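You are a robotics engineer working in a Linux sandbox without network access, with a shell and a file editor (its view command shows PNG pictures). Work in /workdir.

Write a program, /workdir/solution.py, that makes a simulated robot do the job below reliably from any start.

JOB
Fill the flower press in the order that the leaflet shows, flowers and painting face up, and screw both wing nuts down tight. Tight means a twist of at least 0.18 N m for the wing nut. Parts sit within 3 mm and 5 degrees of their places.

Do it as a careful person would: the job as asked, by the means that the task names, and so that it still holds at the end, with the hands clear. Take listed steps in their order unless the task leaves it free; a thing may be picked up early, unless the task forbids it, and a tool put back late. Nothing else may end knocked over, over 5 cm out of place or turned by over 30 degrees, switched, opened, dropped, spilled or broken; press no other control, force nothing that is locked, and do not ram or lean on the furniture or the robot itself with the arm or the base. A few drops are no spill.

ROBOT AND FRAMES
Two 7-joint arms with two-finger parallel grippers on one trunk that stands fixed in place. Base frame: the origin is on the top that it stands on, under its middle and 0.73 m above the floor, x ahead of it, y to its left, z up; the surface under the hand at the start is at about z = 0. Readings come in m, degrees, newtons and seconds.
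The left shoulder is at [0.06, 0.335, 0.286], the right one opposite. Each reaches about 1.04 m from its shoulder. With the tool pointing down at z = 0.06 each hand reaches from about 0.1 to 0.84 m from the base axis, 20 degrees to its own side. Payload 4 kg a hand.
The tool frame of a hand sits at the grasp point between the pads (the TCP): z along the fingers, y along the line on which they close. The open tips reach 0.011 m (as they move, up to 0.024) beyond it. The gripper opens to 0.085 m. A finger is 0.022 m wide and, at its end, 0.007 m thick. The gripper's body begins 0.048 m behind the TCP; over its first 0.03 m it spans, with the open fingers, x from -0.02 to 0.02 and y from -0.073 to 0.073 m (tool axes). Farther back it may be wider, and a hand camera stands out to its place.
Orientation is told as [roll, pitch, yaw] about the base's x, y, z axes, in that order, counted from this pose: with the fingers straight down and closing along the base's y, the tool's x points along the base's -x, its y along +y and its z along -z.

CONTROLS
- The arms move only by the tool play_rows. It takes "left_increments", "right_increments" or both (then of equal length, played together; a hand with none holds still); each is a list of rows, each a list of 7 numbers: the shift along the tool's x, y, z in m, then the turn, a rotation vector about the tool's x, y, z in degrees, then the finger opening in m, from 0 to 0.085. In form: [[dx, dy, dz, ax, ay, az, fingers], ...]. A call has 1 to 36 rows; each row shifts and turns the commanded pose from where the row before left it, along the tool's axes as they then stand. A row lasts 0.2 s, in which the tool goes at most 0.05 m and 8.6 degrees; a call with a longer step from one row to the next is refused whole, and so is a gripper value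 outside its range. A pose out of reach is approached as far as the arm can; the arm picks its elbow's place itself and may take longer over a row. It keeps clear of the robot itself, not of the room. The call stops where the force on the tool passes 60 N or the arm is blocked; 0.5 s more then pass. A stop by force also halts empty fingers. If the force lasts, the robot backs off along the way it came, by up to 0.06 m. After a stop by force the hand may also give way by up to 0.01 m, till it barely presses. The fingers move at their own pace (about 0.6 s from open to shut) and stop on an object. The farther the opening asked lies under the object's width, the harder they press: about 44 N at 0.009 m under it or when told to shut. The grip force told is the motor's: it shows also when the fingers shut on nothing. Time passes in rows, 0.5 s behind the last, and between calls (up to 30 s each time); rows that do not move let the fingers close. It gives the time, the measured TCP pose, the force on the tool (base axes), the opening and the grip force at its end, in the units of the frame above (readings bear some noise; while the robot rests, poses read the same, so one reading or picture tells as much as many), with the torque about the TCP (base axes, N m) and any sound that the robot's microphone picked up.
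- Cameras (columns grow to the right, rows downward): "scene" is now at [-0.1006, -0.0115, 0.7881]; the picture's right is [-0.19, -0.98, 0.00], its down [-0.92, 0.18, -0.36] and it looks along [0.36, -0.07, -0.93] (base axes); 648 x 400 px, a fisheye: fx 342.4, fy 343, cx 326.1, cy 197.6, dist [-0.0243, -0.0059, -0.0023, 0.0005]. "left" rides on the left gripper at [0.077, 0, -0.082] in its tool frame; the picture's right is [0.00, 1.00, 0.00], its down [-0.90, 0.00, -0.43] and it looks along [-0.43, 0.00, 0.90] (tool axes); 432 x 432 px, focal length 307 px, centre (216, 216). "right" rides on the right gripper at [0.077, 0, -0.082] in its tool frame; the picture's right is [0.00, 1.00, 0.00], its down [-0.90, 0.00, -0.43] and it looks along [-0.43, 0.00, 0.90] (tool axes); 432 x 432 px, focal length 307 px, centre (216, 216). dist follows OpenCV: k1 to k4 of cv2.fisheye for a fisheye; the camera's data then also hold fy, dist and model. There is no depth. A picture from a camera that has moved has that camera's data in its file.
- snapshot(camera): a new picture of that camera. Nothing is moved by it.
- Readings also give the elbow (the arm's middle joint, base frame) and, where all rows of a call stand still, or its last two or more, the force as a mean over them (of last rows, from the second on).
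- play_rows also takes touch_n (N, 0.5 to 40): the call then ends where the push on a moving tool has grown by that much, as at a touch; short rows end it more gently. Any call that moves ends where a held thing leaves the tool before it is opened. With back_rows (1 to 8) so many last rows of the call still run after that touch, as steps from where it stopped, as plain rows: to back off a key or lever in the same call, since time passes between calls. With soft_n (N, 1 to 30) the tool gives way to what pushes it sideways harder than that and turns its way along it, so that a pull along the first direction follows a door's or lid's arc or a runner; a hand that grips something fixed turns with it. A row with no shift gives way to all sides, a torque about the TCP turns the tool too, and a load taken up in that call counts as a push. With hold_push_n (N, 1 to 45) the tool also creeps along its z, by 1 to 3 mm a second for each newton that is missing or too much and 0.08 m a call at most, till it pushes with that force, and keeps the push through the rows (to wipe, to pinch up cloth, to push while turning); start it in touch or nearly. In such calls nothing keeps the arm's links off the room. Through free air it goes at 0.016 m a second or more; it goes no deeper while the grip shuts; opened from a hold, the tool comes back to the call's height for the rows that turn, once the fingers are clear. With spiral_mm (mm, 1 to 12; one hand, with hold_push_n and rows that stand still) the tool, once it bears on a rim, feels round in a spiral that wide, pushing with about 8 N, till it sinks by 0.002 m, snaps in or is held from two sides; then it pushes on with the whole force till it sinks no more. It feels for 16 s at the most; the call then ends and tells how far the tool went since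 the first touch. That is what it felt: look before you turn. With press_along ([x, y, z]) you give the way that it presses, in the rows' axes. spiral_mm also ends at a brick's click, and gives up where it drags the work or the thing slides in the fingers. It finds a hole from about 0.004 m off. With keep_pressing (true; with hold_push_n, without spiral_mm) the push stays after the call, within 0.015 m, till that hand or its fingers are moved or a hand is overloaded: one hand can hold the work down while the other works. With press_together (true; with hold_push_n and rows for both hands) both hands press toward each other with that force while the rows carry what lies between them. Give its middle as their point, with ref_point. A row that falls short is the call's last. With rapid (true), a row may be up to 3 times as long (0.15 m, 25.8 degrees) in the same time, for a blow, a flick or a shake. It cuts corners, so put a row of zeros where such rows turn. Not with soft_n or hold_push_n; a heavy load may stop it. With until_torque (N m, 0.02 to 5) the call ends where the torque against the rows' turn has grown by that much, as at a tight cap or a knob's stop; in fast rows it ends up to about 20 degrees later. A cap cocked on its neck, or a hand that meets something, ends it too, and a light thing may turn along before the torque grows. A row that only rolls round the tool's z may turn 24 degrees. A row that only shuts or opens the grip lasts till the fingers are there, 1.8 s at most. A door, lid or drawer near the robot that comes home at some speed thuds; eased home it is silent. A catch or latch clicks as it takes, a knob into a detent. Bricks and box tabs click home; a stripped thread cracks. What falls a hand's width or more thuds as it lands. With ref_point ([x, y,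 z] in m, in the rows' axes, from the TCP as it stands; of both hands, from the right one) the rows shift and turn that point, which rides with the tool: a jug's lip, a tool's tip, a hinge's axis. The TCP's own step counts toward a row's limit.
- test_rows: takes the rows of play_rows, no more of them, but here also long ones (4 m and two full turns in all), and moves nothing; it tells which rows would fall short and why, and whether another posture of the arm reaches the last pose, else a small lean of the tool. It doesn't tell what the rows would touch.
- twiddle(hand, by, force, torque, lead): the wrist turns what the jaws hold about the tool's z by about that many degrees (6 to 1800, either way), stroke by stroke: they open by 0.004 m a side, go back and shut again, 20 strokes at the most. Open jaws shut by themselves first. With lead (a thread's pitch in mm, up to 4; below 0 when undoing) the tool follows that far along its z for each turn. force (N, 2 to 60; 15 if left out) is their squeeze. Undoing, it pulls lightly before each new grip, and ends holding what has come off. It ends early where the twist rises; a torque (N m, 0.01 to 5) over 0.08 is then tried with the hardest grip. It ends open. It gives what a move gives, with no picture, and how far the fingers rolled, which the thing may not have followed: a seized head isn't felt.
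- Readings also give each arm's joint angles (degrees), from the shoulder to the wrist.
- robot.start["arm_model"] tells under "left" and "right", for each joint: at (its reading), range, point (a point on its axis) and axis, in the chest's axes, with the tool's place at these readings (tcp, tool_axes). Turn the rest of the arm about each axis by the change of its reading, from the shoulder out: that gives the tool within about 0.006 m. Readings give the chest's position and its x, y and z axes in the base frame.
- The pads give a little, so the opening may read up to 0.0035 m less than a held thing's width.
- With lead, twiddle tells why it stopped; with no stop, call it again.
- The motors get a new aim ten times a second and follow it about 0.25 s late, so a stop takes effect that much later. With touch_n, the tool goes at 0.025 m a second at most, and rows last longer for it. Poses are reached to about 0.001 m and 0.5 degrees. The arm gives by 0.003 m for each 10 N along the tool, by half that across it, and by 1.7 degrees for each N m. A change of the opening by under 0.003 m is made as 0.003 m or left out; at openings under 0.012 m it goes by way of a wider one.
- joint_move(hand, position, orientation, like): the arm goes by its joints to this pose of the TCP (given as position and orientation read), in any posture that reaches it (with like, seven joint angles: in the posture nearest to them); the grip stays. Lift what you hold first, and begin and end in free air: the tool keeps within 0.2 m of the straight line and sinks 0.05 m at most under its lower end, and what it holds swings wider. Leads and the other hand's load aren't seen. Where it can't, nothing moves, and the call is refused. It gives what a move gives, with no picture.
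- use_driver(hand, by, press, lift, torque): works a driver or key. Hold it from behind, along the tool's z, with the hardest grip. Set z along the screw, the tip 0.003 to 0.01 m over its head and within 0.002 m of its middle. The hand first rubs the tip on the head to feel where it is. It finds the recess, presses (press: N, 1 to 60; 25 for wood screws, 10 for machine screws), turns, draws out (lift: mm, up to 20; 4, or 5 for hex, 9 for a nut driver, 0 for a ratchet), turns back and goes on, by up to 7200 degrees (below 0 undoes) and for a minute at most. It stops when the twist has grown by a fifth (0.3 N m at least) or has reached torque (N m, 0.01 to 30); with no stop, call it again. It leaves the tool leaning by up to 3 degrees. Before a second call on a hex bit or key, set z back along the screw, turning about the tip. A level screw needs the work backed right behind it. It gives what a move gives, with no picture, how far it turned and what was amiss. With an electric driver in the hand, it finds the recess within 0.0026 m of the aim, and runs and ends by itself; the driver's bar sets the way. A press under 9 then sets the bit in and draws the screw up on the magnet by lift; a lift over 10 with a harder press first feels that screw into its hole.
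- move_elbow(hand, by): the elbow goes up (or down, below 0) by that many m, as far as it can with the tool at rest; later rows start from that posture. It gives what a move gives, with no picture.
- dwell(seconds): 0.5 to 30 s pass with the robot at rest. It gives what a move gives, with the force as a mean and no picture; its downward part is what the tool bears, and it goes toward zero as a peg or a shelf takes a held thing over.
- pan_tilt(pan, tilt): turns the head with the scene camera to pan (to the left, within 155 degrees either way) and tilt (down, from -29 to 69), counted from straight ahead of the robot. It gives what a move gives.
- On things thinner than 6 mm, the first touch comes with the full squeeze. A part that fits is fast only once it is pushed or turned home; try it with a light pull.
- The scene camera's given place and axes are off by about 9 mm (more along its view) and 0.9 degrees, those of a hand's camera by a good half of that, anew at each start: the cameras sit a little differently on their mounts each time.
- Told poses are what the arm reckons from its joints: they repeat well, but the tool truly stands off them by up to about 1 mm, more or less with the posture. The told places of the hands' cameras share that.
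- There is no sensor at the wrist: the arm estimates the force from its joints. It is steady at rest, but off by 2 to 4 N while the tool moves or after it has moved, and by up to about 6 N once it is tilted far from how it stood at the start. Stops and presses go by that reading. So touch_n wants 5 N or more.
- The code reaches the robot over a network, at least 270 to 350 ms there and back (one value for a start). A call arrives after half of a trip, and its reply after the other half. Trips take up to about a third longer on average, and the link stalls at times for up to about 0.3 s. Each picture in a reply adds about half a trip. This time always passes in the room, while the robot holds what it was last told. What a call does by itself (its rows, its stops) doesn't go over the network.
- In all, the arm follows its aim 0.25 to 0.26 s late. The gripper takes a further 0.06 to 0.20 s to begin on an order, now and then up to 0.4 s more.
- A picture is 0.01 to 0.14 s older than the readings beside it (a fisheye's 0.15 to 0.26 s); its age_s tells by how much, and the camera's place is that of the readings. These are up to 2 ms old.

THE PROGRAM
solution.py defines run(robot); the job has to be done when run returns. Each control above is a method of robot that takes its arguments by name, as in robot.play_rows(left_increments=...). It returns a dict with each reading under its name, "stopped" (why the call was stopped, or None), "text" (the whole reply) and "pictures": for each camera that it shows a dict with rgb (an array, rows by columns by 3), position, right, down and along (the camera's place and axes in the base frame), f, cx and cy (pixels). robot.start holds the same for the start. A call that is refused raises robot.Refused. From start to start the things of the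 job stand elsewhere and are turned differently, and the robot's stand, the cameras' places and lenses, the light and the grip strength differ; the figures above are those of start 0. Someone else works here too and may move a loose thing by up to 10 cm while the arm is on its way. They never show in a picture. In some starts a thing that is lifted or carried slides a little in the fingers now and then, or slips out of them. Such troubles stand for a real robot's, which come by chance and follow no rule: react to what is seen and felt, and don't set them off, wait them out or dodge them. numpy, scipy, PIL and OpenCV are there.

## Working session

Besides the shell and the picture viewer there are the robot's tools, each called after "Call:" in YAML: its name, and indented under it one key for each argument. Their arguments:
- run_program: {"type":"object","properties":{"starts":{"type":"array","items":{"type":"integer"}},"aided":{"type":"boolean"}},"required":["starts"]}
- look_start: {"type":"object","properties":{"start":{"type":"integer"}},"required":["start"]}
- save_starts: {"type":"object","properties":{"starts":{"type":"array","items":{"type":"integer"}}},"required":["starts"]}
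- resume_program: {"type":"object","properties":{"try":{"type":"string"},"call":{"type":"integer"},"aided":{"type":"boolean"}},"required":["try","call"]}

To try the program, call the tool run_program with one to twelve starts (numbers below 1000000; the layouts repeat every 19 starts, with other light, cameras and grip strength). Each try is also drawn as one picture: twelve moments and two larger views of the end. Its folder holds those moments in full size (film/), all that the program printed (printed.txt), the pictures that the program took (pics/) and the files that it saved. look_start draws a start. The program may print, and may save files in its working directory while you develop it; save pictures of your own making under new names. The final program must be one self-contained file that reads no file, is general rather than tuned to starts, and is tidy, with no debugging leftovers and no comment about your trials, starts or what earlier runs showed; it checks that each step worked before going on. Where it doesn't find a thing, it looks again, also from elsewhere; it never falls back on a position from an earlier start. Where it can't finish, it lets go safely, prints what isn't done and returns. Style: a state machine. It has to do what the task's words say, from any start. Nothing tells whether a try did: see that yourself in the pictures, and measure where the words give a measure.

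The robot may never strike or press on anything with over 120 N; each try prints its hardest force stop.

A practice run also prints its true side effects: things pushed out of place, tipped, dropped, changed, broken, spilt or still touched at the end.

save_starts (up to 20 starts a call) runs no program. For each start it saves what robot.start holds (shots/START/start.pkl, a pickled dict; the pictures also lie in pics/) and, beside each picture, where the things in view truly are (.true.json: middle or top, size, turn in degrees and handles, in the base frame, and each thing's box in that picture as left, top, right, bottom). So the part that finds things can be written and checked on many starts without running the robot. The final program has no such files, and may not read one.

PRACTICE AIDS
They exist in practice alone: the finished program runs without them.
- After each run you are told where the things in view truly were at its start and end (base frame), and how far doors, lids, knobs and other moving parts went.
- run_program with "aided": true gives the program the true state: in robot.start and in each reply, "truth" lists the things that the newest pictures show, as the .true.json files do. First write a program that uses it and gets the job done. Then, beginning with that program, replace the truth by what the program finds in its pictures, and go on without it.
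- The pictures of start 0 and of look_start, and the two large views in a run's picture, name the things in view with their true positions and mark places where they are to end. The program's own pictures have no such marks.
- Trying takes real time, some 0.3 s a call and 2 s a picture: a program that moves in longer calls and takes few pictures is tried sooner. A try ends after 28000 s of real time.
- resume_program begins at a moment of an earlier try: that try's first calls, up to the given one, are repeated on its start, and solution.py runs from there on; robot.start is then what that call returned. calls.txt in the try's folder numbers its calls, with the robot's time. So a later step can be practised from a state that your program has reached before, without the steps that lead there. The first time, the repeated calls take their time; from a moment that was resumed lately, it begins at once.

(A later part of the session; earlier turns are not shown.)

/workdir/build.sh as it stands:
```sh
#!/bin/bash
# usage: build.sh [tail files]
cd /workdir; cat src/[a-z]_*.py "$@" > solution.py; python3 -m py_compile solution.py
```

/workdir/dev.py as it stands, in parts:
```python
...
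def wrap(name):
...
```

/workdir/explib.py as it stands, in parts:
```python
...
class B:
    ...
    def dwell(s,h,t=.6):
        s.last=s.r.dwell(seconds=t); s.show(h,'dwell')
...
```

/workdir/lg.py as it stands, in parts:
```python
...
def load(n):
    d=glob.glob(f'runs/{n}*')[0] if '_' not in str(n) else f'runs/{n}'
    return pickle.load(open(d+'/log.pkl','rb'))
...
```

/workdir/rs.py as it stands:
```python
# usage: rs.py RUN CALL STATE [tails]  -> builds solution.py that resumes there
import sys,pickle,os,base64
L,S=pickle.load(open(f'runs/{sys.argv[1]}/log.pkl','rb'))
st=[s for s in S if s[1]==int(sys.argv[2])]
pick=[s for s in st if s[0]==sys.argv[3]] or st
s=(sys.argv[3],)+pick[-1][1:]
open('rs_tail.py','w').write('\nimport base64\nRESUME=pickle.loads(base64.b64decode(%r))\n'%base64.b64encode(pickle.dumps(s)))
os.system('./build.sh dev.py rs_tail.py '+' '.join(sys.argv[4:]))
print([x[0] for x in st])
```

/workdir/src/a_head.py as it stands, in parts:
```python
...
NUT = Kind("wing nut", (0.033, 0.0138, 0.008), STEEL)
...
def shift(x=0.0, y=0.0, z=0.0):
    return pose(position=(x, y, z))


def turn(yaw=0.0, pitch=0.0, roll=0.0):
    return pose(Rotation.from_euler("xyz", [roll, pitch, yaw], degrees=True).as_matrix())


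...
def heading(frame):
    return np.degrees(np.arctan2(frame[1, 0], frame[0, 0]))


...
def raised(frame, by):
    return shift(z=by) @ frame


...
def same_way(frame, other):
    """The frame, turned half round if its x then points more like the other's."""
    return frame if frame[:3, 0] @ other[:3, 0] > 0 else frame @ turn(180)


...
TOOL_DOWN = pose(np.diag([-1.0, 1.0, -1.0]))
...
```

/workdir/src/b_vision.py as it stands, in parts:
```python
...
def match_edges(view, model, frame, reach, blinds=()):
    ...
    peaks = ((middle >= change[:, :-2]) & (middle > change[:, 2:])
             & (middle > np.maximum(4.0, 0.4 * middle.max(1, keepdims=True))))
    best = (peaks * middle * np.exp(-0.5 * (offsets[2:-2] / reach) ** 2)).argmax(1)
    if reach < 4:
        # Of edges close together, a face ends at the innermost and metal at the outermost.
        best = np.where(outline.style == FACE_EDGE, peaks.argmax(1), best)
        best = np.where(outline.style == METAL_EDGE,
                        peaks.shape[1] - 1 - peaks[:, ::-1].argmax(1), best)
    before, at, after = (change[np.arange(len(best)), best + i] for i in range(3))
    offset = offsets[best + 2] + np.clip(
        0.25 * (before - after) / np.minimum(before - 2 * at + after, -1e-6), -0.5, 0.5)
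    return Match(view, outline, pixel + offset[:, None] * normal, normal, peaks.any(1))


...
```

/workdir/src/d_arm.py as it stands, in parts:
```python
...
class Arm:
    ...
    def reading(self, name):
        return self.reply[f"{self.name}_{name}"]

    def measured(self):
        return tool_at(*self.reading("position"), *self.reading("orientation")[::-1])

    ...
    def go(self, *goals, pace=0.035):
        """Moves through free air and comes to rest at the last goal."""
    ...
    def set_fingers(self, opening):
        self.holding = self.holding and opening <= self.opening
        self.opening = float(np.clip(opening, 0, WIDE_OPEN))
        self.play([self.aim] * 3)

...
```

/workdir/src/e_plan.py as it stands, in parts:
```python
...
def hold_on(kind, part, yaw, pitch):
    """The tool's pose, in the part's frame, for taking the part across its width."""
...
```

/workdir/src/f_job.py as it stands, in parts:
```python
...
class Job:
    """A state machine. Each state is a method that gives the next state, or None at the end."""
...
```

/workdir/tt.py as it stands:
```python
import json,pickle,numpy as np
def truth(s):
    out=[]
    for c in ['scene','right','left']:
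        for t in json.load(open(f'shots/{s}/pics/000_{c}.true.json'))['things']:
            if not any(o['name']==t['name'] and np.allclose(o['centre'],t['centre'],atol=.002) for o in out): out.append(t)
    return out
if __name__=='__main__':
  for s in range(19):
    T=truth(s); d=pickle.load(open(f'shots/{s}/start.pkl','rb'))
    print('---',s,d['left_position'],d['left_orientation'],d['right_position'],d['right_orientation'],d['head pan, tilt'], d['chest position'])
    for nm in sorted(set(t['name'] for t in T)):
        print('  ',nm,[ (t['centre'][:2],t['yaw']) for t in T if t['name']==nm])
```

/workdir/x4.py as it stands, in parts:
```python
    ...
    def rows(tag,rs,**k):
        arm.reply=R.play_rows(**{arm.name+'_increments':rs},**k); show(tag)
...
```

```bash
cd /workdir && python3 - <<'E'
import json
t=json.load(open('shots/8/pics/000_scene.true.json'))
print([k for k in t]); 
for x in t['things']: print(x)
E
cat > x6.py <<'E'

exec(open('/dev/null').read())
def xtruth(arm):
    r=arm.robot.snapshot(camera=arm.name); T=r['truth']; T=T['things'] if isinstance(T,dict) else T
    return T
def xroll(arm,deg,sink=0,step=22.5,still=1,**k):
    n=int(np.ceil(abs(deg)/step)); a=arm.aim
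    poses=[a]+[a@shift(z=sink*i/n)@turn(deg*i/n) for i in range(1,n+1)]
    arm.reply=arm.robot.play_rows(**{arm.name+'_increments':arm.rows(poses+poses[-1:]*still)},**k)
    arm.aim=arm.measured() if arm.reply['stopped'] else poses[-1]
def xline(arm,tag):
    T=xtruth(arm); m=arm.measured(); p=m[:3,3]
    nut=min((t for t in T if 'nut' in t['name']),key=lambda t:np.linalg.norm(np.array(t['centre'])-p))
    base=[t for t in T if 'board' in t['name'] or 'base' in t['name'] or 'press' in t['name']]
    r=arm.reply
    ex=[l[:80] for l in r['text'].split('\n') if not l.startswith(('left','right_','right joints','time','chest','head'))]
    print(tag,'z%.1f'%(p[2]*1e3),'h%.1f'%heading(m@TOOL_DOWN),'F',arm.reading('force'),'Mz',arm.reading('moment')[2],'w',arm.reading('grip_width'),'| nut',nut['centre'],nut['yaw'],'|',[(t['name'][:4],t['centre'],t['yaw']) for t in base[:1]],*ex)
    return nut
def start_nut(self):
    arm=self.grip.arm
    print(xtruth(arm))
    for i in range(4):
        n=xline(arm,'open')
        nut=shift(n['centre'][0],n['centre'][1],n['centre'][2]+.0) @ turn(n['yaw'])
        nut=same_way(nut,arm.aim@TOOL_DOWN)
        hold=hold_on(NUT,nut,0,0)
        arm.go(nut@hold); xline(arm,'at'); arm.set_fingers(0); xline(arm,'shut')
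        for k in range(6):
            xroll(arm,30,.0001,15,3); xline(arm,' r%d'%(30*k+30))
        arm.holding=False; arm.set_fingers(.042); xline(arm,'let go')
        xroll(arm,-180)
    return None
Job.start_nut=start_nut; wrap('start_nut')
E
sed -i '/dev\/null/d' x6.py; python3 rs.py 015_start8 369 start_nut x6.py
```

```text
['time_s', 'things']
{'name': 'flower press base', 'centre': [0.279, -0.013, 0.034], 'size': [0.164, 0.056, 0.067], 'yaw': 10.0, 'tilt': 0, 'foot_top_z': [0.0, 0.067], 'box': [325, 224, 357, 289]}
{'name': 'daisy blotter', 'centre': [0.27, 0.2, 0.018], 'size': [0.15, 0.05, 0.003], 'yaw': 5.0, 'tilt': 0, 'foot_top_z': [0.016, 0.019], 'box': [241, 226, 268, 281]}
{'name': 'corrugated pad', 'centre': [0.32, -0.254, 0.018], 'size': [0.15, 0.05, 0.004], 'yaw': -3.0, 'tilt': 0, 'foot_top_z': [0.016, 0.02], 'box': [422, 220, 444, 274]}
{'name': 'fern blotter', 'centre': [0.256, 0.359, 0.018], 'size': [0.15, 0.05, 0.003], 'yaw': 5.0, 'tilt': 0, 'foot_top_z': [0.016, 0.019], 'box': [181, 225, 211, 278]}
{'name': 'corrugated pad', 'centre': [0.316, -0.334, 0.018], 'size': [0.15, 0.05, 0.004], 'yaw': -3.0, 'tilt': 0, 'foot_top_z': [0.016, 0.02], 'box': [449, 222, 474, 276]}
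{'name': 'pansy blotter', 'centre': [0.277, 0.12, 0.018], 'size': [0.15, 0.05, 0.003], 'yaw': 5.0, 'tilt': 0, 'foot_top_z': [0.016, 0.019], 'box': [273, 225, 298, 281]}
{'name': 'corrugated pad', 'centre': [0.311, -0.414, 0.018], 'size': [0.15, 0.05, 0.004], 'yaw': -3.0, 'tilt': 0, 'foot_top_z': [0.016, 0.02], 'box': [474, 225, 500, 279]}
{'name': 'poppy blotter', 'centre': [0.263, 0.28, 0.018], 'size': [0.15, 0.05, 0.003], 'yaw': 5.0, 'tilt': 0, 'foot_top_z': [0.016, 0.019], 'box': [209, 225, 238, 280]}
{'name': 'corrugated pad', 'centre': [0.306, -0.494, 0.018], 'size': [0.15, 0.05, 0.004], 'yaw': -3.0, 'tilt': 0, 'foot_top_z': [0.016, 0.02], 'box': [498, 227, 526, 280]}
{'name': 'painted top board', 'centre': [0.435, -0.064, 0.006], 'size': [0.164, 0.056, 0.011], 'yaw': 97.0, 'tilt': 0, 'foot_top_z': [0.0, 0.011], 'box': [331, 196, 393, 217]}
{'name': 'steel washer', 'centre': [0.435, 0.166, 0.022], 'size': [0.023, 0.023, 0.002], 'yaw': 109.0, 'tilt': 0, 'foot_top_z': [0.021, 0.023]}
{'name': 'steel washer', 'centre': [0.481, -0.262, 0.022], 'size': [0.023, 0.023, 0.002], 'yaw': 72.0, 'tilt': 0, 'foot_top_z': [0.021, 0.023]}
{'name': 'wing nut', 'centre': [0.416, 0.223, 0.03], 'size': [0.033, 0.014, 0.018], 'yaw': 109.0, 'tilt': 0, 'foot_top_z': [0.021, 0.039]}
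{'name': 'wing nut', 'centre': [0.463, -0.319, 0.03], 'size': [0.033, 0.014, 0.018], 'yaw': 72.0, 'tilt': 0, 'foot_top_z': [0.021, 0.039]}
{'name': 'peg block', 'centre': [0.426, 0.194, 0.013], 'size': [0.104, 0.04, 0.025], 'yaw': -71.0, 'tilt': 0, 'foot_top_z': [0.0, 0.025], 'box': [248, 193, 287, 213]}
{'name': 'peg block', 'centre': [0.472, -0.291, 0.013], 'size': [0.104, 0.04, 0.025], 'yaw': -108.0, 'tilt': 0, 'foot_top_z': [0.0, 0.025], 'box': [421, 189, 457, 212]}
['start_nut']
```

```bash
cd /workdir && sed -i "s/n\['centre'\]\[2\]+.0)/n['centre'][2]-.001)/" x6.py && python3 rs.py 015_start8 369 start_nut x6.py
```

```text
['start_nut']
```

Call:
resume_program:
  try: "017_start8"
  call: 412
  aided: true

```text
start 8: the program ran to its end; ended at 803 s after 84 calls; force stops 0; side effects: none; picture: runs/018_start8/film.png
truly, at the start (base frame, m): flower press base middle [0.279, -0.013, 0.034], turned 10.0 degrees; daisy blotter middle [0.27, 0.2, 0.018], turned 5.0 degrees; corrugated pad middle [0.32, -0.254, 0.018], turned -3.0 degrees; fern blotter middle [0.256, 0.359, 0.018], turned 5.0 degrees; corrugated pad middle [0.316, -0.334, 0.018], turned -3.0 degrees; pansy blotter middle [0.277, 0.12, 0.018], turned 5.0 degrees; corrugated pad middle [0.311, -0.414, 0.018], turned -3.0 degrees; poppy blotter middle [0.263, 0.28, 0.018], turned 5.0 degrees; corrugated pad middle [0.306, -0.494, 0.018], turned -3.0 degrees; painted top board middle [0.435, -0.064, 0.006], turned 97.0 degrees; steel washer middle [0.435, 0.166, 0.022], turned 109.0 degrees; steel washer middle [0.481, -0.262, 0.022], turned 72.0 degrees; wing nut middle [0.416, 0.223, 0.03], turned 109.0 degrees; wing nut middle [0.463, -0.319, 0.03], turned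 72.0 degrees; peg block middle [0.426, 0.194, 0.013], turned -71.0 degrees; peg block middle [0.472, -0.291, 0.013], turned -108.0 degrees
truly, at the end (base frame, m): flower press base middle [0.267, -0.01, 0.034], turned 5.0 degrees; painted top board middle [0.267, -0.012, 0.049], turned 5.0 degrees; steel washer middle [0.329, -0.005, 0.056], turned 65.0 degrees; steel washer middle [0.206, -0.017, 0.056], turned -121.0 degrees; wing nut middle [0.329, -0.005, 0.067], turned 165.0 degrees; peg block middle [0.426, 0.194, 0.013], turned -71.0 degrees; leaflet middle [0.596, 0.022, 0.133], turned -88.0 degrees; drying rest middle [0.267, 0.24, 0.008], turned -85.0 degrees; peg block middle [0.472, -0.291, 0.013], turned -108.0 degrees; teal painting smock middle [0.499, 0.783, 0.024], its own corners (two of the hem, then the upper outer ends) [[0.512, 0.879, 0.005], [0.587, 0.697, 0.003], [0.523, 0.74, 0.008], [0.444, 0.778, 0.003]], the middle of its top edge [0.564, 0.807, 0.001], 20% lying open; drying rest middle [0.313, -0.374, 0.008], turned -93.0 degrees
[0.272, -0.01, 0.034], 6.0)]
at z85.8 h-16.8 F [0.1, 3.9, 0.3] Mz 0.06 w 0.0425 | nut [0.333, -0.003, 0.068] 163.0 | [('flow', [0.272, -0.01, 0.034], 6.0)]
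shut z85.8 h-16.9 F [1.1, 3.4, 1.7] Mz -0.02 w 0.0137 | nut [0.333, -0.004, 0.068] 163.0 | [('flow', [0.272, -0.01, 0.034], 6.0)]
 r30 z85.6 h-46.9 F [0.6, 3.3, 0.4] Mz 0.11 w 0.0137 | nut [0.332, -0.004, 0.068] 133.0 | [('flow', [0.271, -0.011, 0.034], 6.0)]
 r60 z85.5 h-76.7 F [0.9, 3.0, 1.7] Mz 0.23 w 0.0137 | nut [0.332, -0.005, 0.068] 104.0 | [('flow', [0.271, -0.011, 0.034], 6.0)]
 r90 z85.3 h-106.7 F [0.7, 2.9, 1.2] Mz 0.04 w 0.0137 | nut [0.332, -0.005, 0.067] 74.0 | [('flow', [0.271, -0.011, 0.034], 6.0)]
 r120 z85.3 h-136.9 F [0.5, 3.2, 0.9] Mz 0.03 w 0.0137 | nut [0.331, -0.005, 0.067] 44.0 | [('flow', [0.27, -0.011, 0.034], 5.0)]
 r150 z84.9 h-166.8 F [-0.1, 2.6, 1.0] Mz 0.06 w 0.0137 | nut [0.331, -0.005, 0.067] 14.0 | [('flow', [0.27, -0.011, 0.034], 5.0)]
 r180 z84.8 h163.3 F [-0.5, 2.5, 1.3] Mz 0.05 w 0.0137 | nut [0.331, -0.004, 0.067] -16.0 | [('flow', [0.27, -0.01, 0.034], 6.0)]
let go z84.8 h163.3 F [-0.5, 2.8, 1.5] Mz 0.09 w 0.0425 | nut [0.331, -0.004, 0.067] -16.0 | [('flow', [0.27, -0.01, 0.034], 6.0)]
open z85.4 h-16.6 F [0.1, 1.7, 1.8] Mz 0.02 w 0.0425 | nut [0.331, -0.004, 0.067] -16.0 | [('flow', [0.27, -0.01, 0.034], 6.0)]
at z84.7 h-15.8 F [0.8, 3.7, 0.3] Mz 0.21 w 0.0425 | nut [0.331, -0.004, 0.067] -16.0 | [('flow', [0.27, -0.01, 0.034], 6.0)]
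shut z84.7 h-15.8 F [1.5, 3.4, 1.4] Mz 0.04 w 0.0137 | nut [0.332, -0.005, 0.067] -16.0 | [('flow', [0.27, -0.011, 0.034], 6.0)]
 r30 z84.5 h-45.9 F [-0.3, 3.1, 1.4] Mz 0.1 w 0.0137 | nut [0.331, -0.005, 0.067] -46.0 | [('flow', [0.269, -0.011, 0.034], 5.0)]
 r60 z84.4 h-75.7 F [0.4, 4.5, 1.0] Mz 0.09 w 0.0137 | nut [0.331, -0.006, 0.067] -75.0 | [('flow', [0.269, -0.011, 0.034], 5.0)]
 r90 z84.2 h-105.6 F [1.3, 3.0, 1.4] Mz 0.11 w 0.0137 | nut [0.33, -0.006, 0.067] -105.0 | [('flow', [0.268, -0.011, 0.034], 5.0)]
 r120 z84.1 h-136.0 F [-0.4, 1.6, 1.1] Mz 0.04 w 0.0137 | nut [0.33, -0.006, 0.067] -135.0 | [('flow', [0.268, -0.011, 0.034], 5.0)]
 r150 z84.0 h-165.8 F [0.5, 2.8, 1.1] Mz -0.08 w 0.0137 | nut [0.329, -0.006, 0.067] -165.0 | [('flow', [0.267, -0.011, 0.034], 5.0)]
 r180 z83.8 h164.2 F [0.3, 2.8, 0.1] Mz 0.04 w 0.0137 | nut [0.329, -0.005, 0.067] 165.0 | [('flow', [0.267, -0.01, 0.034], 5.0)]
let go z83.8 h164.3 F [0.5, 3.4, 0.0] Mz 0.08 w 0.0425 | nut [0.329, -0.005, 0.067] 165.0 | [('flow', [0.267, -0.01, 0.034], 5.0)]
```

```bash
cd /workdir && tail -n +2 runs/018_start8/printed.txt | sed "s/\[('flow',//" | cut -c1-140 | head -24; head -1 runs/018_start8/printed.txt | cut -c1-1500
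```

```text
open z86.1 h-13.8 F [-0.4, 2.6, 0.7] Mz 0.01 w 0.0425 | nut [0.336, -0.001, 0.069] 163.0 |  [0.275, -0.009, 0.034], 7.0)]
at z87.1 h-16.6 F [0.4, 3.4, 1.4] Mz 0.18 w 0.0137 | nut [0.336, -0.001, 0.069] 162.0 |  [0.275, -0.009, 0.034], 7.0)]
shut z87.1 h-16.6 F [0.9, 3.2, 1.5] Mz 0.18 w 0.0137 | nut [0.336, -0.001, 0.069] 162.0 |  [0.275, -0.009, 0.034], 7.0)]
 r30 z87.0 h-46.8 F [1.9, 1.6, 4.2] Mz 0.13 w 0.0137 | nut [0.336, -0.002, 0.069] 132.0 |  [0.274, -0.009, 0.034], 7.0)]
 r60 z86.9 h-76.9 F [1.9, 2.2, 5.5] Mz 0.09 w 0.0137 | nut [0.336, -0.002, 0.069] 102.0 |  [0.274, -0.009, 0.034], 7.0)]
 r90 z86.8 h-107.0 F [1.5, 2.9, 3.2] Mz 0.06 w 0.0137 | nut [0.336, -0.002, 0.068] 72.0 |  [0.274, -0.009, 0.034], 7.0)]
 r120 z86.7 h-137.1 F [1.8, 2.1, 3.9] Mz 0.17 w 0.0137 | nut [0.335, -0.002, 0.068] 42.0 |  [0.274, -0.009, 0.034], 7.0)]
 r150 z86.6 h-167.1 F [-0.9, 2.3, 4.1] Mz 0.1 w 0.0137 | nut [0.335, -0.002, 0.068] 12.0 |  [0.274, -0.009, 0.034], 7.0)]
 r180 z86.6 h162.9 F [1.7, 1.9, 4.0] Mz 0.19 w 0.0137 | nut [0.335, -0.002, 0.068] -18.0 |  [0.274, -0.009, 0.034], 7.0)]
let go z86.1 h163.3 F [0.7, 2.3, 0.7] Mz 0.01 w 0.0425 | nut [0.335, -0.002, 0.068] -18.0 |  [0.274, -0.009, 0.034], 7.0)]
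open z86.4 h-16.7 F [-0.8, 0.3, 0.7] Mz 0.16 w 0.0425 | nut [0.335, -0.002, 0.068] -18.0 |  [0.274, -0.009, 0.034], 7.0)]
at z86.3 h-17.8 F [0.9, 0.9, 0.4] Mz 0.03 w 0.0425 | nut [0.335, -0.002, 0.068] -18.0 |  [0.274, -0.009, 0.034], 7.0)]
shut z86.3 h-17.8 F [1.4, 2.0, 0.6] Mz 0.16 w 0.0137 | nut [0.336, -0.003, 0.068] -18.0 |  [0.274, -0.01, 0.034], 7.0)]
 r30 z85.9 h-47.9 F [0.5, 2.0, 2.1] Mz 0.12 w 0.0137 | nut [0.335, -0.004, 0.068] -47.0 |  [0.273, -0.01, 0.034], 6.0)]
 r60 z85.8 h-77.7 F [-0.2, 1.2, 2.1] Mz 0.19 w 0.0137 | nut [0.335, -0.003, 0.068] -77.0 |  [0.273, -0.01, 0.034], 6.0)]
 r90 z85.8 h-107.8 F [-0.6, 1.7, 1.0] Mz 0.19 w 0.0137 | nut [0.334, -0.003, 0.068] -107.0 |  [0.272, -0.01, 0.034], 6.0)]
 r120 z85.7 h-137.8 F [1.0, 4.4, 1.6] Mz 0.2 w 0.0137 | nut [0.333, -0.003, 0.068] -137.0 |  [0.272, -0.01, 0.034], 6.0)]
 r150 z85.6 h-168.0 F [-1.2, 3.0, 1.3] Mz 0.09 w 0.0137 | nut [0.333, -0.003, 0.068] -167.0 |  [0.272, -0.01, 0.034], 6.0)]
 r180 z85.6 h162.1 F [-0.5, 3.5, 0.5] Mz 0.07 w 0.0137 | nut [0.333, -0.003, 0.068] 163.0 |  [0.272, -0.01, 0.034], 6.0)]
let go z85.6 h162.1 F [-0.9, 3.9, 0.4] Mz 0.08 w 0.0425 | nut [0.333, -0.003, 0.068] 163.0 |  [0.272, -0.01, 0.034], 6.0)]
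open z85.6 h-17.7 F [-1.2, 1.8, 0.9] Mz 0.19 w 0.0425 | nut [0.333, -0.003, 0.068] 163.0 |  [0.272, -0.01, 0.034], 6.0)]
at z85.8 h-16.8 F [0.1, 3.9, 0.3] Mz 0.06 w 0.0425 | nut [0.333, -0.003, 0.068] 163.0 |  [0.272, -0.01, 0.034], 6.0)]
shut z85.8 h-16.9 F [1.1, 3.4, 1.7] Mz -0.02 w 0.0137 | nut [0.333, -0.004, 0.068] 163.0 |  [0.272, -0.01, 0.034], 6.0)]
 r30 z85.6 h-46.9 F [0.6, 3.3, 0.4] Mz 0.11 w 0.0137 | nut [0.332, -0.004, 0.068] 133.0 |  [0.271, -0.011, 0.034], 6.0)]
[{'name': 'flower press base', 'centre': [0.275, -0.009, 0.034], 'size': [0.164, 0.056, 0.067], 'yaw': 7.0, 'tilt': 0, 'foot_top_z': [0.0, 0.067]}, {'name': 'painted top board', 'centre': [0.275, -0.01, 0.049], 'size': [0.164, 0.056, 0.011], 'yaw': 7.0, 'tilt': 0, 'foot_top_z': [0.043, 0.054]}, {'name': 'steel washer', 'centre': [0.336, -0.002, 0.055], 'size': [0.023, 0.023, 0.002], 'yaw': 67.0, 'tilt': 0, 'foot_top_z': [0.054, 0.056]}, {'name': 'steel washer', 'centre': [0.213, -0.018, 0.055], 'size': [0.023, 0.023, 0.002], 'yaw': -119.0, 'tilt': 0, 'foot_top_z': [0.054, 0.056]}, {'name': 'wing nut', 'centre': [0.336, -0.001, 0.069], 'size': [0.033, 0.014, 0.018], 'yaw': 163.0, 'tilt': 0, 'foot_top_z': [0.06, 0.078]}, {'name': 'peg block', 'centre': [0.426, 0.194, 0.013], 'size': [0.104, 0.04, 0.025], 'yaw': -71.0, 'tilt': 0, 'foot_top_z': [0.0, 0.025]}, {'name': 'leaflet', 'centre': [0.596, 0.022, 0.133], 'size': [0.42, 0.193, 0.265], 'yaw': -88.0, 'tilt': 0, 'foot_top_z': [0.0, 0.265]}, {'name': 'drying rest', 'centre': [0.267, 0.24, 0.008], 'size': [0.27, 0.11, 0.016], 'yaw': -85.0, 'tilt': 0, 'foot_top_z': [0.0, 0.016]}, {'name': 'peg block', 'centre': [0.472, -0.291, 0.013], 'size': [0.104, 0.04, 0.025], 'yaw': -108.0, 'tilt': 0, 'foot_top_z': [0.0, 0.025]}, {'name': 'teal painting smock', 'centre':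 [0.499, 0.783, 0.024], 'corners': [[0.402, 0.724, 0.002], [0.576, 0.684, 0.002], [0.572, 0.831, 0.002], [0.453, 0.852, 0.013]], 'top_z': 0.088, 'own_corners': [[0.512, 0.879
```

```bash
cd /workdir && tail -3 runs/018_start8/calls.txt; python3 - <<'E'
import re
s=open('x6.py').read()
s=s.replace("    print(xtruth(arm))\n","""    arm.opening=.042; arm.holding=False
    for k in range(3):
        r=arm.robot.dwell(seconds=.5 if k<2 else 3); print(r['right_moment'],r['right_force'])
    print(r['text'])
""").replace("range(4)","range(3)")
s=s.replace("""    print(tag,""","""    ms=[arm.robot.dwell(seconds=.5)['right_moment'][2] for _ in range(2)]
    print(tag,ms,""")
s=s.replace("[(t['name'][:4],t['centre'],t['yaw']) for t in base[:1]]","[t['yaw'] for t in base[:1]],[t['centre'][2] for t in T if 'washer' in t['name']]")
open('x6.py','w').write(s)
E
python3 rs.py 015_start8 369 start_nut x6.py
```

```text
494 798.8 s play_rows
495 799.1 s snapshot
496 802.6 s play_rows
['start_nut']
```

Call:
resume_program:
  try: "018_start8"
  call: 496
  aided: true

```text
start 8: the program ran to its end; ended at 965 s after 126 calls; force stops 0; side effects: none; picture: runs/019_start8/film.png
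truly, at the start (base frame, m): flower press base middle [0.279, -0.013, 0.034], turned 10.0 degrees; daisy blotter middle [0.27, 0.2, 0.018], turned 5.0 degrees; corrugated pad middle [0.32, -0.254, 0.018], turned -3.0 degrees; fern blotter middle [0.256, 0.359, 0.018], turned 5.0 degrees; corrugated pad middle [0.316, -0.334, 0.018], turned -3.0 degrees; pansy blotter middle [0.277, 0.12, 0.018], turned 5.0 degrees; corrugated pad middle [0.311, -0.414, 0.018], turned -3.0 degrees; poppy blotter middle [0.263, 0.28, 0.018], turned 5.0 degrees; corrugated pad middle [0.306, -0.494, 0.018], turned -3.0 degrees; painted top board middle [0.435, -0.064, 0.006], turned 97.0 degrees; steel washer middle [0.435, 0.166, 0.022], turned 109.0 degrees; steel washer middle [0.481, -0.262, 0.022], turned 72.0 degrees; wing nut middle [0.416, 0.223, 0.03], turned 109.0 degrees; wing nut middle [0.463, -0.319, 0.03], turned 72.0 degrees; peg block middle [0.426, 0.194, 0.013], turned -71.0 degrees; peg block middle [0.472, -0.291, 0.013], turned -108.0 degrees
truly, at the end (base frame, m): flower press base middle [0.334, 0.055, 0.034], turned -98.0 degrees; daisy blotter middle [0.333, 0.056, 0.018], turned -98.0 degrees; fern blotter middle [0.333, 0.056, 0.024], turned -98.0 degrees; corrugated pad middle [0.333, 0.056, 0.035], turned 82.0 degrees; pansy blotter middle [0.333, 0.055, 0.031], turned -98.0 degrees; corrugated pad middle [0.334, 0.056, 0.028], turned 82.0 degrees; corrugated pad middle [0.333, 0.055, 0.021], turned 82.0 degrees; painted top board middle [0.332, 0.056, 0.049], turned -98.0 degrees; steel washer middle [0.325, -0.006, 0.056], turned -38.0 degrees; wing nut middle [0.325, -0.006, 0.066], turned 11.0 degrees; peg block middle [0.426, 0.194, 0.013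], turned -71.0 degrees; leaflet middle [0.596, 0.022, 0.133], turned -88.0 degrees; drying rest middle [0.271, 0.272, 0.008], turned -85.0 degrees; peg block middle [0.472, -0.291, 0.013], turned -108.0 degrees; teal painting smock middle [0.499, 0.783, 0.024], its own corners (two of the hem, then the upper outer ends) [[0.512, 0.879, 0.005], [0.587, 0.697, 0.003], [0.523, 0.74, 0.008], [0.444, 0.778, 0.003]], the middle of its top edge [0.564, 0.807, 0.001], 20% lying open; drying rest middle [0.313, -0.374, 0.008], turned -93.0 degrees
o [0.04, 0.04] z83.7 h165.1 F [0.0, 2.3, 0.8] Mz 0.04 w 0.0425 | nut [0.328, -0.006, 0.066] -14.0 | [5.0] [0.056, 0.056]
open [0.07, 0.07] z84.3 h-14.9 F [-0.9, 0.8, 0.9] Mz 0.07 w 0.0425 | nut [0.328, -0.006, 0.066] -14.0 | [5.0] [0.056]
at [0.13, 0.14] z83.1 h-14.1 F [-0.6, 1.8, 0.6] Mz 0.14 w 0.0425 | nut [0.328, -0.006, 0.066] -14.0 | [5.0] [0.056]
shut [0.11, 0.1] z83.1 h-14.1 F [0.2, 3.1, 0.7] Mz 0.1 w 0.0137 | nut [0.328, -0.006, 0.066] -14.0 | [5.0] [0.056]
 r30 [0.04, 0.05] z83.0 h-44.0 F [0.8, 3.0, 1.6] Mz 0.05 w 0.0137 | nut [0.327, -0.006, 0.066] -43.0 | [5.0] [0.056]
 r60 [0.04, 0.03] z82.9 h-74.1 F [-0.3, 2.4, 1.1] Mz 0.03 w 0.0137 | nut [0.327, -0.007, 0.066] -73.0 | [4.0] [0.056]
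 r90 [-0.07, -0.07] z82.8 h-103.9 F [0.7, 2.9, 1.1] Mz -0.09 w 0.0137 | nut [0.327, -0.007, 0.066] -103.0 | [4.0] [0.056]
 r120 [0.05, 0.05] z82.7 h-133.9 F [0.9, 2.7, 0.7] Mz 0.04 w 0.0137 | nut [0.327, -0.007, 0.066] -133.0 | [4.0] [0.056]
 r150 [0.08, 0.09] z82.8 h-163.9 F [-1.1, 2.7, 1.7] Mz 0.07 w 0.0137 | nut [0.327, -0.007, 0.066] -162.0 | [4.0] [0.056]
 r180 [0.13, 0.14] z83.0 h165.9 F [0.5, 2.9, 1.9] Mz 0.09 w 0.0137 | nut [0.327, -0.006, 0.066] 168.0 | [4.0] [0.056]
let go [0.13, 0.12] z82.9 h165.9 F [0.2, 3.0, 1.6] Mz 0.13 w 0.0425 | nut [0.327, -0.006, 0.066] 168.0 | [4.0] [0.056, 0.056]
open [0.07, 0.07] z83.0 h-13.9 F [-0.9, 4.2, 2.3] Mz 0.06 w 0.0425 | nut [0.327, -0.006, 0.066] 168.0 | [4.0] [0.056]
at [0.0, 0.0] z83.8 h-12.1 F [1.0, 2.7, 1.8] Mz 0.0 w 0.0425 | nut [0.327, -0.006, 0.066] 168.0 | [4.0] [0.056]
shut [0.04, 0.04] z83.8 h-12.1 F [1.6, 3.4, 1.9] Mz 0.04 w 0.0137 | nut [0.327, -0.007, 0.066] 168.0 | [4.0] [0.056]
 r30 [0.05, 0.05] z83.3 h-42.1 F [-1.6, 2.7, 1.5] Mz 0.03 w 0.0133 | nut [0.327, -0.007, 0.066] 151.0 | [4.0] [0.056]
 r60 [0.09, 0.09] z83.4 h-72.2 F [-0.9, 1.8, 2.5] Mz 0.08 w 0.0126 | nut [0.326, -0.008, 0.066] 130.0 | [3.0] [0.056]
 r90 [-0.02, -0.01] z83.5 h-102.1 F [-0.3, 2.0, 1.1] Mz -0.05 w 0.0126 | nut [0.326, -0.007, 0.066] 100.0 | [-22.0] [0.056]
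 r120 [0.14, 0.15] z83.3 h-131.9 F [-0.7, 0.9, 0.9] Mz 0.13 w 0.0129 | nut [0.326, -0.007, 0.066] 71.0 | [-43.0] [0.056]
 r150 [0.1, 0.16] z83.3 h-161.9 F [-0.3, 1.3, 2.0] Mz 0.1 w 0.0129 | nut [0.325, -0.007, 0.066] 41.0 | [-68.0] [0.056]
 r180 [0.13, 0.13] z83.3 h167.9 F [-1.1, 2.6, 4.5] Mz 0.12 w 0.0126 | nut [0.325, -0.006, 0.066] 11.0 | [-98.0] [0.056]
let go [0.12, 0.13] z83.1 h168.0 F [-1.9, 1.9, 1.9] Mz 0.12 w 0.0422 | nut [0.325, -0.006, 0.066] 11.0 | [-98.0] [0.056]
```

```bash
cd /workdir && cut -c1-170 runs/019_start8/printed.txt | head -42
```

```text
[-0.13, -0.21, 0.07] [-1.3, 0.8, 2.9]
[-0.11, -0.2, 0.07] [-1.3, 0.6, 3.1]
[-0.1, -0.18, 0.07] [-1.2, 0.6, 3.4]
time: 811.5
left_position: [0.3287, 0.6195, 0.2612]
left_orientation: [0.1, 0.0, 86.7]
left_force: [-1.3, -1.0, 0.7]
left_mean force: [-1.36, -0.94, 0.73]
left_moment: [0.21, -0.33, 0.03]
left_grip_width: 0.0851
left_finger_force: 0.0
left_joint angles: [-26.0, 15.1, 27.3, 99.1, -7.3, 67.6, 148.5]
left_elbow: [0.1581, 0.385, 0.691]
right_position: [0.3307, -0.0039, 0.0843]
right_orientation: [0.0, -0.4, -15.6]
right_force: [-1.2, 0.6, 3.4]
right_mean force: [-1.24, 0.6, 3.2]
right_moment: [-0.1, -0.18, 0.07]
right_grip_width: 0.0425
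right_finger_force: 0.0
right_joint angles: [10.6, 54.7, -68.3, 107.3, 59.1, 62.8, 61.1]
right_elbow: [0.396, -0.2759, 0.5339]
chest position: [-0.0, 0.0003, 0.2858]
chest axes: [[1.0, 0.0, 0.0], [0.0, 1.0, 0.0], [0.0, 0.0, 1.0]]
head pan, tilt: [0.0, 43.9]
open [0.07, 0.07] z84.4 h-15.6 F [-1.1, 0.9, 3.5] Mz 0.08 w 0.0425 | nut [0.329, -0.005, 0.067] 165.0 | [5.0] [0.056]
at [0.1, 0.11] z84.2 h-15.1 F [-1.0, 3.4, 2.2] Mz 0.11 w 0.0425 | nut [0.329, -0.005, 0.067] 165.0 | [5.0] [0.056]
shut [0.07, 0.08] z84.3 h-15.1 F [1.5, 3.6, 1.1] Mz 0.06 w 0.0137 | nut [0.329, -0.005, 0.067] 165.0 | [5.0] [0.056]
 r30 [0.16, 0.17] z84.1 h-45.1 F [0.2, 1.4, 3.0] Mz 0.16 w 0.0137 | nut [0.328, -0.005, 0.067] 136.0 | [5.0] [0.056]
 r60 [-0.04, -0.04] z84.0 h-75.2 F [0.3, 4.3, 0.8] Mz -0.06 w 0.0137 | nut [0.328, -0.006, 0.067] 106.0 | [5.0] [0.056]
 r90 [0.02, 0.03] z83.9 h-105.0 F [-1.2, 2.1, 1.2] Mz 0.03 w 0.0137 | nut [0.328, -0.006, 0.066] 76.0 | [5.0] [0.056]
 r120 [0.01, 0.03] z83.9 h-135.0 F [-0.1, 0.3, 1.8] Mz 0.01 w 0.0137 | nut [0.328, -0.006, 0.066] 46.0 | [5.0] [0.056]
 r150 [0.12, 0.13] z83.8 h-165.1 F [-2.4, 1.3, 1.1] Mz 0.11 w 0.0137 | nut [0.328, -0.006, 0.066] 16.0 | [5.0] [0.056, 0.056]
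 r180 [0.06, 0.06] z83.7 h165.0 F [-0.7, 1.3, 1.0] Mz 0.05 w 0.0137 | nut [0.328, -0.006, 0.066] -14.0 | [5.0] [0.056]
let go [0.04, 0.04] z83.7 h165.1 F [0.0, 2.3, 0.8] Mz 0.04 w 0.0425 | nut [0.328, -0.006, 0.066] -14.0 | [5.0] [0.056, 0.056]
open [0.07, 0.07] z84.3 h-14.9 F [-0.9, 0.8, 0.9] Mz 0.07 w 0.0425 | nut [0.328, -0.006, 0.066] -14.0 | [5.0] [0.056]
at [0.13, 0.14] z83.1 h-14.1 F [-0.6, 1.8, 0.6] Mz 0.14 w 0.0425 | nut [0.328, -0.006, 0.066] -14.0 | [5.0] [0.056]
shut [0.11, 0.1] z83.1 h-14.1 F [0.2, 3.1, 0.7] Mz 0.1 w 0.0137 | nut [0.328, -0.006, 0.066] -14.0 | [5.0] [0.056]
 r30 [0.04, 0.05] z83.0 h-44.0 F [0.8, 3.0, 1.6] Mz 0.05 w 0.0137 | nut [0.327, -0.006, 0.066] -43.0 | [5.0] [0.056]
 r60 [0.04, 0.03] z82.9 h-74.1 F [-0.3, 2.4, 1.1] Mz 0.03 w 0.0137 | nut [0.327, -0.007, 0.066] -73.0 | [4.0] [0.056]
 r90 [-0.07, -0.07] z82.8 h-103.9 F [0.7, 2.9, 1.1] Mz -0.09 w 0.0137 | nut [0.327, -0.007, 0.066] -103.0 | [4.0] [0.056]
 r120 [0.05, 0.05] z82.7 h-133.9 F [0.9, 2.7, 0.7] Mz 0.04 w 0.0137 | nut [0.327, -0.007, 0.066] -133.0 | [4.0] [0.056]
```

```bash
cd /workdir && grep -n "^#" runs/019_start8/replies.txt | grep play_rows | cut -c1-90 | sed -n 18,24p; sed -n 497,503p runs/019_start8/calls.txt; grep -c . runs/019_start8/calls.txt; grep play_rows runs/019_start8/calls.txt | tail -13; python3 - <<'E'
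from tt import truth
for s in range(19):
    T=truth(s); b=[t for t in T if 'base' in t['name']]
    print(s,[(t['centre'][:2],t['yaw']) for t in b],end='; ')
E
```

```text
1327:#447 start_nut play_rows {'right_increments': 5}
1397:#451 start_nut play_rows {'right_increments': 2}
1467:#455 start_nut play_rows {'right_increments': 9}
1535:#459 start_nut play_rows {'right_increments': 3}
1605:#463 start_nut play_rows {'right_increments': 2}
1675:#467 start_nut play_rows {'right_increments': 5}
1745:#471 start_nut play_rows {'right_increments': 5}
497 804.0 s dwell
498 804.3 s snapshot
499 804.8 s snapshot
500 806.3 s dwell
501 807.6 s dwell
502 811.5 s dwell
503 811.8 s snapshot
622
574 902.1 s play_rows
578 906.9 s play_rows
582 913.5 s play_rows
586 918.3 s play_rows
590 923.1 s play_rows
594 928.2 s play_rows
598 933.1 s play_rows
602 938.2 s play_rows
606 943.2 s play_rows
610 948.3 s play_rows
614 953.3 s play_rows
618 958.1 s play_rows
622 964.7 s play_rows
0 [([0.294, -0.053], 75.0)]; 1 [([0.209, 0.277], -157.0)]; 2 [([0.313, 0.17], -27.0)]; 3 [([0.2, 0.195], 128.0)]; 4 [([0.238, 0.146], 109.0)]; 5 [([0.196, 0.06], 161.0)]; 6 [([0.228, -0.224], -15.0)]; 7 [([0.238, 0.062], -108.0)]; 8 [([0.279, -0.013], 10.0)]; 9 [([0.343, -0.173], 91.0)]; 10 [([0.178, 0.185], 152.0)]; 11 [([0.312, -0.003], -15.0)]; 12 [([0.241, -0.015], 17.0)]; 13 [([0.395, -0.015], 155.0)]; 14 [([0.177, -0.181], 170.0)]; 15 [([0.23, 0.019], 139.0)]; 16 [([0.211, 0.244], -157.0)]; 17 [([0.301, 0.05], -76.0)]; 18 [([0.264, 0.305], -131.0)]; 
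```

```bash
cd /workdir && python3 - <<'E'
s=open('x6.py').read()
s=s[:s.index('def start_nut')].replace("    ms=[arm.robot.dwell(seconds=.5)['right_moment'][2] for _ in range(2)]\n","").replace("print(tag,ms,","print(tag,").replace("[t['yaw'] for t in base[:1]]","[(t['centre'][:2],t['yaw']) for t in base[:1]]")
open('x6h.py','w').write(s)
open('x7.py','w').write('''
def start_nut(self):
    arm=self.grip.arm
    arm.opening=.042; arm.holding=False
    n=xline(arm,'open')
    nut=shift(n['centre'][0],n['centre'][1],n['centre'][2]-.001) @ turn(n['yaw']-22)
    nut=same_way(nut,arm.aim@TOOL_DOWN)
    hold=hold_on(NUT,nut,0,0)
    arm.go(raised(nut@hold,.0015)); arm.set_fingers(0); xline(arm,'shut')
    top=arm.aim
    for k in range(3):
        arm.reply=arm.robot.play_rows(right_increments=[[0,0,.003,0,0,0,0]]+[[0]*7]*2); arm.aim=arm.aim@shift(z=.003); xline(arm,'push')
    for k in range(8):
        xroll(arm,8,0,15,3); xline(arm,' r%d'%(8*k+8))
    arm.reply=arm.robot.play_rows(right_increments=[[0,0,-.009,0,0,0,0]]+[[0]*7]*2); arm.aim=arm.aim@shift(z=-.009); xline(arm,'unpush')
    arm.set_fingers(.042); xline(arm,'let go')
    return None
Job.start_nut=start_nut; wrap('start_nut')
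''')
E
python3 rs.py 015_start8 369 start_nut x6h.py x7.py
```

```text
['start_nut']
```

Call:
resume_program:
  try: "019_start8"
  call: 582
  aided: true

```text
start 8: the program ran to its end; ended at 949 s after 33 calls; force stops 0; side effects: none; picture: runs/020_start8/film.png
truly, at the start (base frame, m): flower press base middle [0.279, -0.013, 0.034], turned 10.0 degrees; daisy blotter middle [0.27, 0.2, 0.018], turned 5.0 degrees; corrugated pad middle [0.32, -0.254, 0.018], turned -3.0 degrees; fern blotter middle [0.256, 0.359, 0.018], turned 5.0 degrees; corrugated pad middle [0.316, -0.334, 0.018], turned -3.0 degrees; pansy blotter middle [0.277, 0.12, 0.018], turned 5.0 degrees; corrugated pad middle [0.311, -0.414, 0.018], turned -3.0 degrees; poppy blotter middle [0.263, 0.28, 0.018], turned 5.0 degrees; corrugated pad middle [0.306, -0.494, 0.018], turned -3.0 degrees; painted top board middle [0.435, -0.064, 0.006], turned 97.0 degrees; steel washer middle [0.435, 0.166, 0.022], turned 109.0 degrees; steel washer middle [0.481, -0.262, 0.022], turned 72.0 degrees; wing nut middle [0.416, 0.223, 0.03], turned 109.0 degrees; wing nut middle [0.463, -0.319, 0.03], turned 72.0 degrees; peg block middle [0.426, 0.194, 0.013], turned -71.0 degrees; peg block middle [0.472, -0.291, 0.013], turned -108.0 degrees
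truly, at the end (base frame, m): flower press base middle [0.265, -0.01, 0.034], turned 4.0 degrees; fern blotter middle [0.264, -0.011, 0.024], turned 3.0 degrees; corrugated pad middle [0.264, -0.011, 0.035], turned -176.0 degrees; pansy blotter middle [0.265, -0.011, 0.031], turned 3.0 degrees; corrugated pad middle [0.264, -0.01, 0.028], turned -177.0 degrees; corrugated pad middle [0.265, -0.01, 0.021], turned -177.0 degrees; painted top board middle [0.265, -0.011, 0.049], turned 4.0 degrees; steel washer middle [0.326, -0.007, 0.056], turned 63.0 degrees; steel washer middle [0.203, -0.014, 0.056], turned -122.0 degrees; wing nut middle [0.326, -0.006, 0.066], turned 105.0 degrees; peg block middle [0.426, 0.194, 0.013], turned -71.0 degrees; leaflet middle [0.596, 0.022, 0.133], turned -88.0 degrees; drying rest middle [0.267, 0.24, 0.008], turned -85.0 degrees; peg block middle [0.472, -0.291, 0.013], turned -108.0 degrees; teal painting smock middle [0.499, 0.783, 0.024], its own corners (two of the hem, then the upper outer ends) [[0.512, 0.879, 0.005], [0.587, 0.697, 0.003], [0.523, 0.74, 0.008], [0.444, 0.778, 0.003]], the middle of its top edge [0.564, 0.807, 0.001], 20% lying open; drying rest middle [0.313, -0.374, 0.008], turned -93.0 degrees
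open z83.0 h-14.1 F [-0.9, 3.9, 2.4] Mz 0.06 w 0.0425 | nut [0.327, -0.006, 0.066] 168.0 | [([0.265, -0.011], 4.0)] [0.056, 0.056]
shut z85.1 h-33.8 F [-0.7, 1.9, 1.8] Mz 0.08 w 0.0126 | nut [0.327, -0.006, 0.066] 168.0 | [([0.265, -0.011], 4.0)] [0.056, 0.056]
push z85.1 h-33.8 F [-1.2, 0.5, 8.3] Mz 0.1 w 0.0126 | nut [0.327, -0.006, 0.066] 168.0 | [([0.265, -0.011], 4.0)] [0.056, 0.056]
push z85.1 h-33.8 F [-2.1, -1.0, 15.4] Mz 0.09 w 0.0126 | nut [0.327, -0.006, 0.066] 168.0 | [([0.265, -0.011], 4.0)] [0.056, 0.056]
push z85.1 h-33.8 F [-3.0, -2.5, 22.0] Mz 0.09 w 0.0126 | nut [0.327, -0.006, 0.066] 168.0 | [([0.265, -0.011], 4.0)] [0.056, 0.056]
 r8 z84.9 h-41.8 F [-4.3, -2.6, 22.5] Mz 0.12 w 0.0126 | nut [0.327, -0.006, 0.066] 160.0 | [([0.265, -0.011], 4.0)] [0.056, 0.056]
 r16 z84.8 h-49.8 F [-2.8, -2.6, 21.5] Mz 0.2 w 0.0126 | nut [0.327, -0.006, 0.066] 152.0 | [([0.265, -0.011], 5.0)] [0.056, 0.056]
 r24 z84.7 h-57.7 F [-3.5, -2.8, 22.2] Mz 0.17 w 0.0126 | nut [0.327, -0.006, 0.066] 145.0 | [([0.265, -0.011], 5.0)] [0.056, 0.056]
 r32 z84.6 h-65.6 F [-1.3, -0.8, 21.7] Mz 0.12 w 0.0126 | nut [0.327, -0.006, 0.066] 137.0 | [([0.265, -0.011], 5.0)] [0.056, 0.056]
 r40 z84.5 h-73.6 F [-1.3, -1.8, 21.8] Mz 0.14 w 0.0126 | nut [0.327, -0.006, 0.066] 129.0 | [([0.265, -0.01], 5.0)] [0.056, 0.056]
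 r48 z84.3 h-81.7 F [-1.3, 0.0, 19.4] Mz 0.13 w 0.0126 | nut [0.327, -0.005, 0.066] 121.0 | [([0.265, -0.01], 5.0)] [0.056, 0.056]
 r56 z84.2 h-89.6 F [0.2, -1.5, 19.0] Mz 0.23 w 0.0129 | nut [0.327, -0.005, 0.066] 114.0 | [([0.265, -0.01], 4.0)] [0.056, 0.056]
 r64 z84.2 h-97.6 F [-1.0, 0.0, 19.3] Mz 0.22 w 0.0129 | nut [0.327, -0.005, 0.066] 106.0 | [([0.265, -0.01], 4.0)] [0.056, 0.056]
unpush z84.8 h-97.9 F [-0.1, 3.6, 1.0] Mz 0.19 w 0.0126 | nut [0.326, -0.006, 0.066] 105.0 | [([0.264, -0.01], 4.0)] [0.056, 0.056]
let go z84.9 h-97.9 F [0.1, 1.8, 1.4] Mz -0.04 w 0.0422 | nut [0.326, -0.006, 0.066] 105.0 | [([0.265, -0.01], 4.0)] [0.056, 0.056]
```

```bash
cd /workdir && cat > x7.py <<'E'

def push(arm,d,tag):
    arm.reply=arm.robot.play_rows(right_increments=[[0,0,d,0,0,0,0]]+[[0]*7]*2); arm.aim=arm.aim@shift(z=d); xline(arm,tag)
def start_nut(self):
    arm=self.grip.arm
    arm.opening=.042; arm.holding=False
    n=xline(arm,'open')
    nut=shift(n['centre'][0],n['centre'][1],n['centre'][2]-.001) @ turn(n['yaw']-22)
    nut=same_way(nut,arm.aim@TOOL_DOWN)
    hold=hold_on(NUT,nut,0,0)
    arm.go(raised(nut@hold,.0015)); arm.set_fingers(0); xline(arm,'shut')
    push(arm,.009,'push')
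    for k in range(14):
        xroll(arm,15,0,15,3); xline(arm,' r%d'%(15*k+15))
    push(arm,-.009,'unpush')
    arm.set_fingers(.042); xline(arm,'let go')
    return None
Job.start_nut=start_nut; wrap('start_nut')
E
python3 rs.py 015_start8 369 start_nut x6h.py x7.py
```

```text
['start_nut']
```

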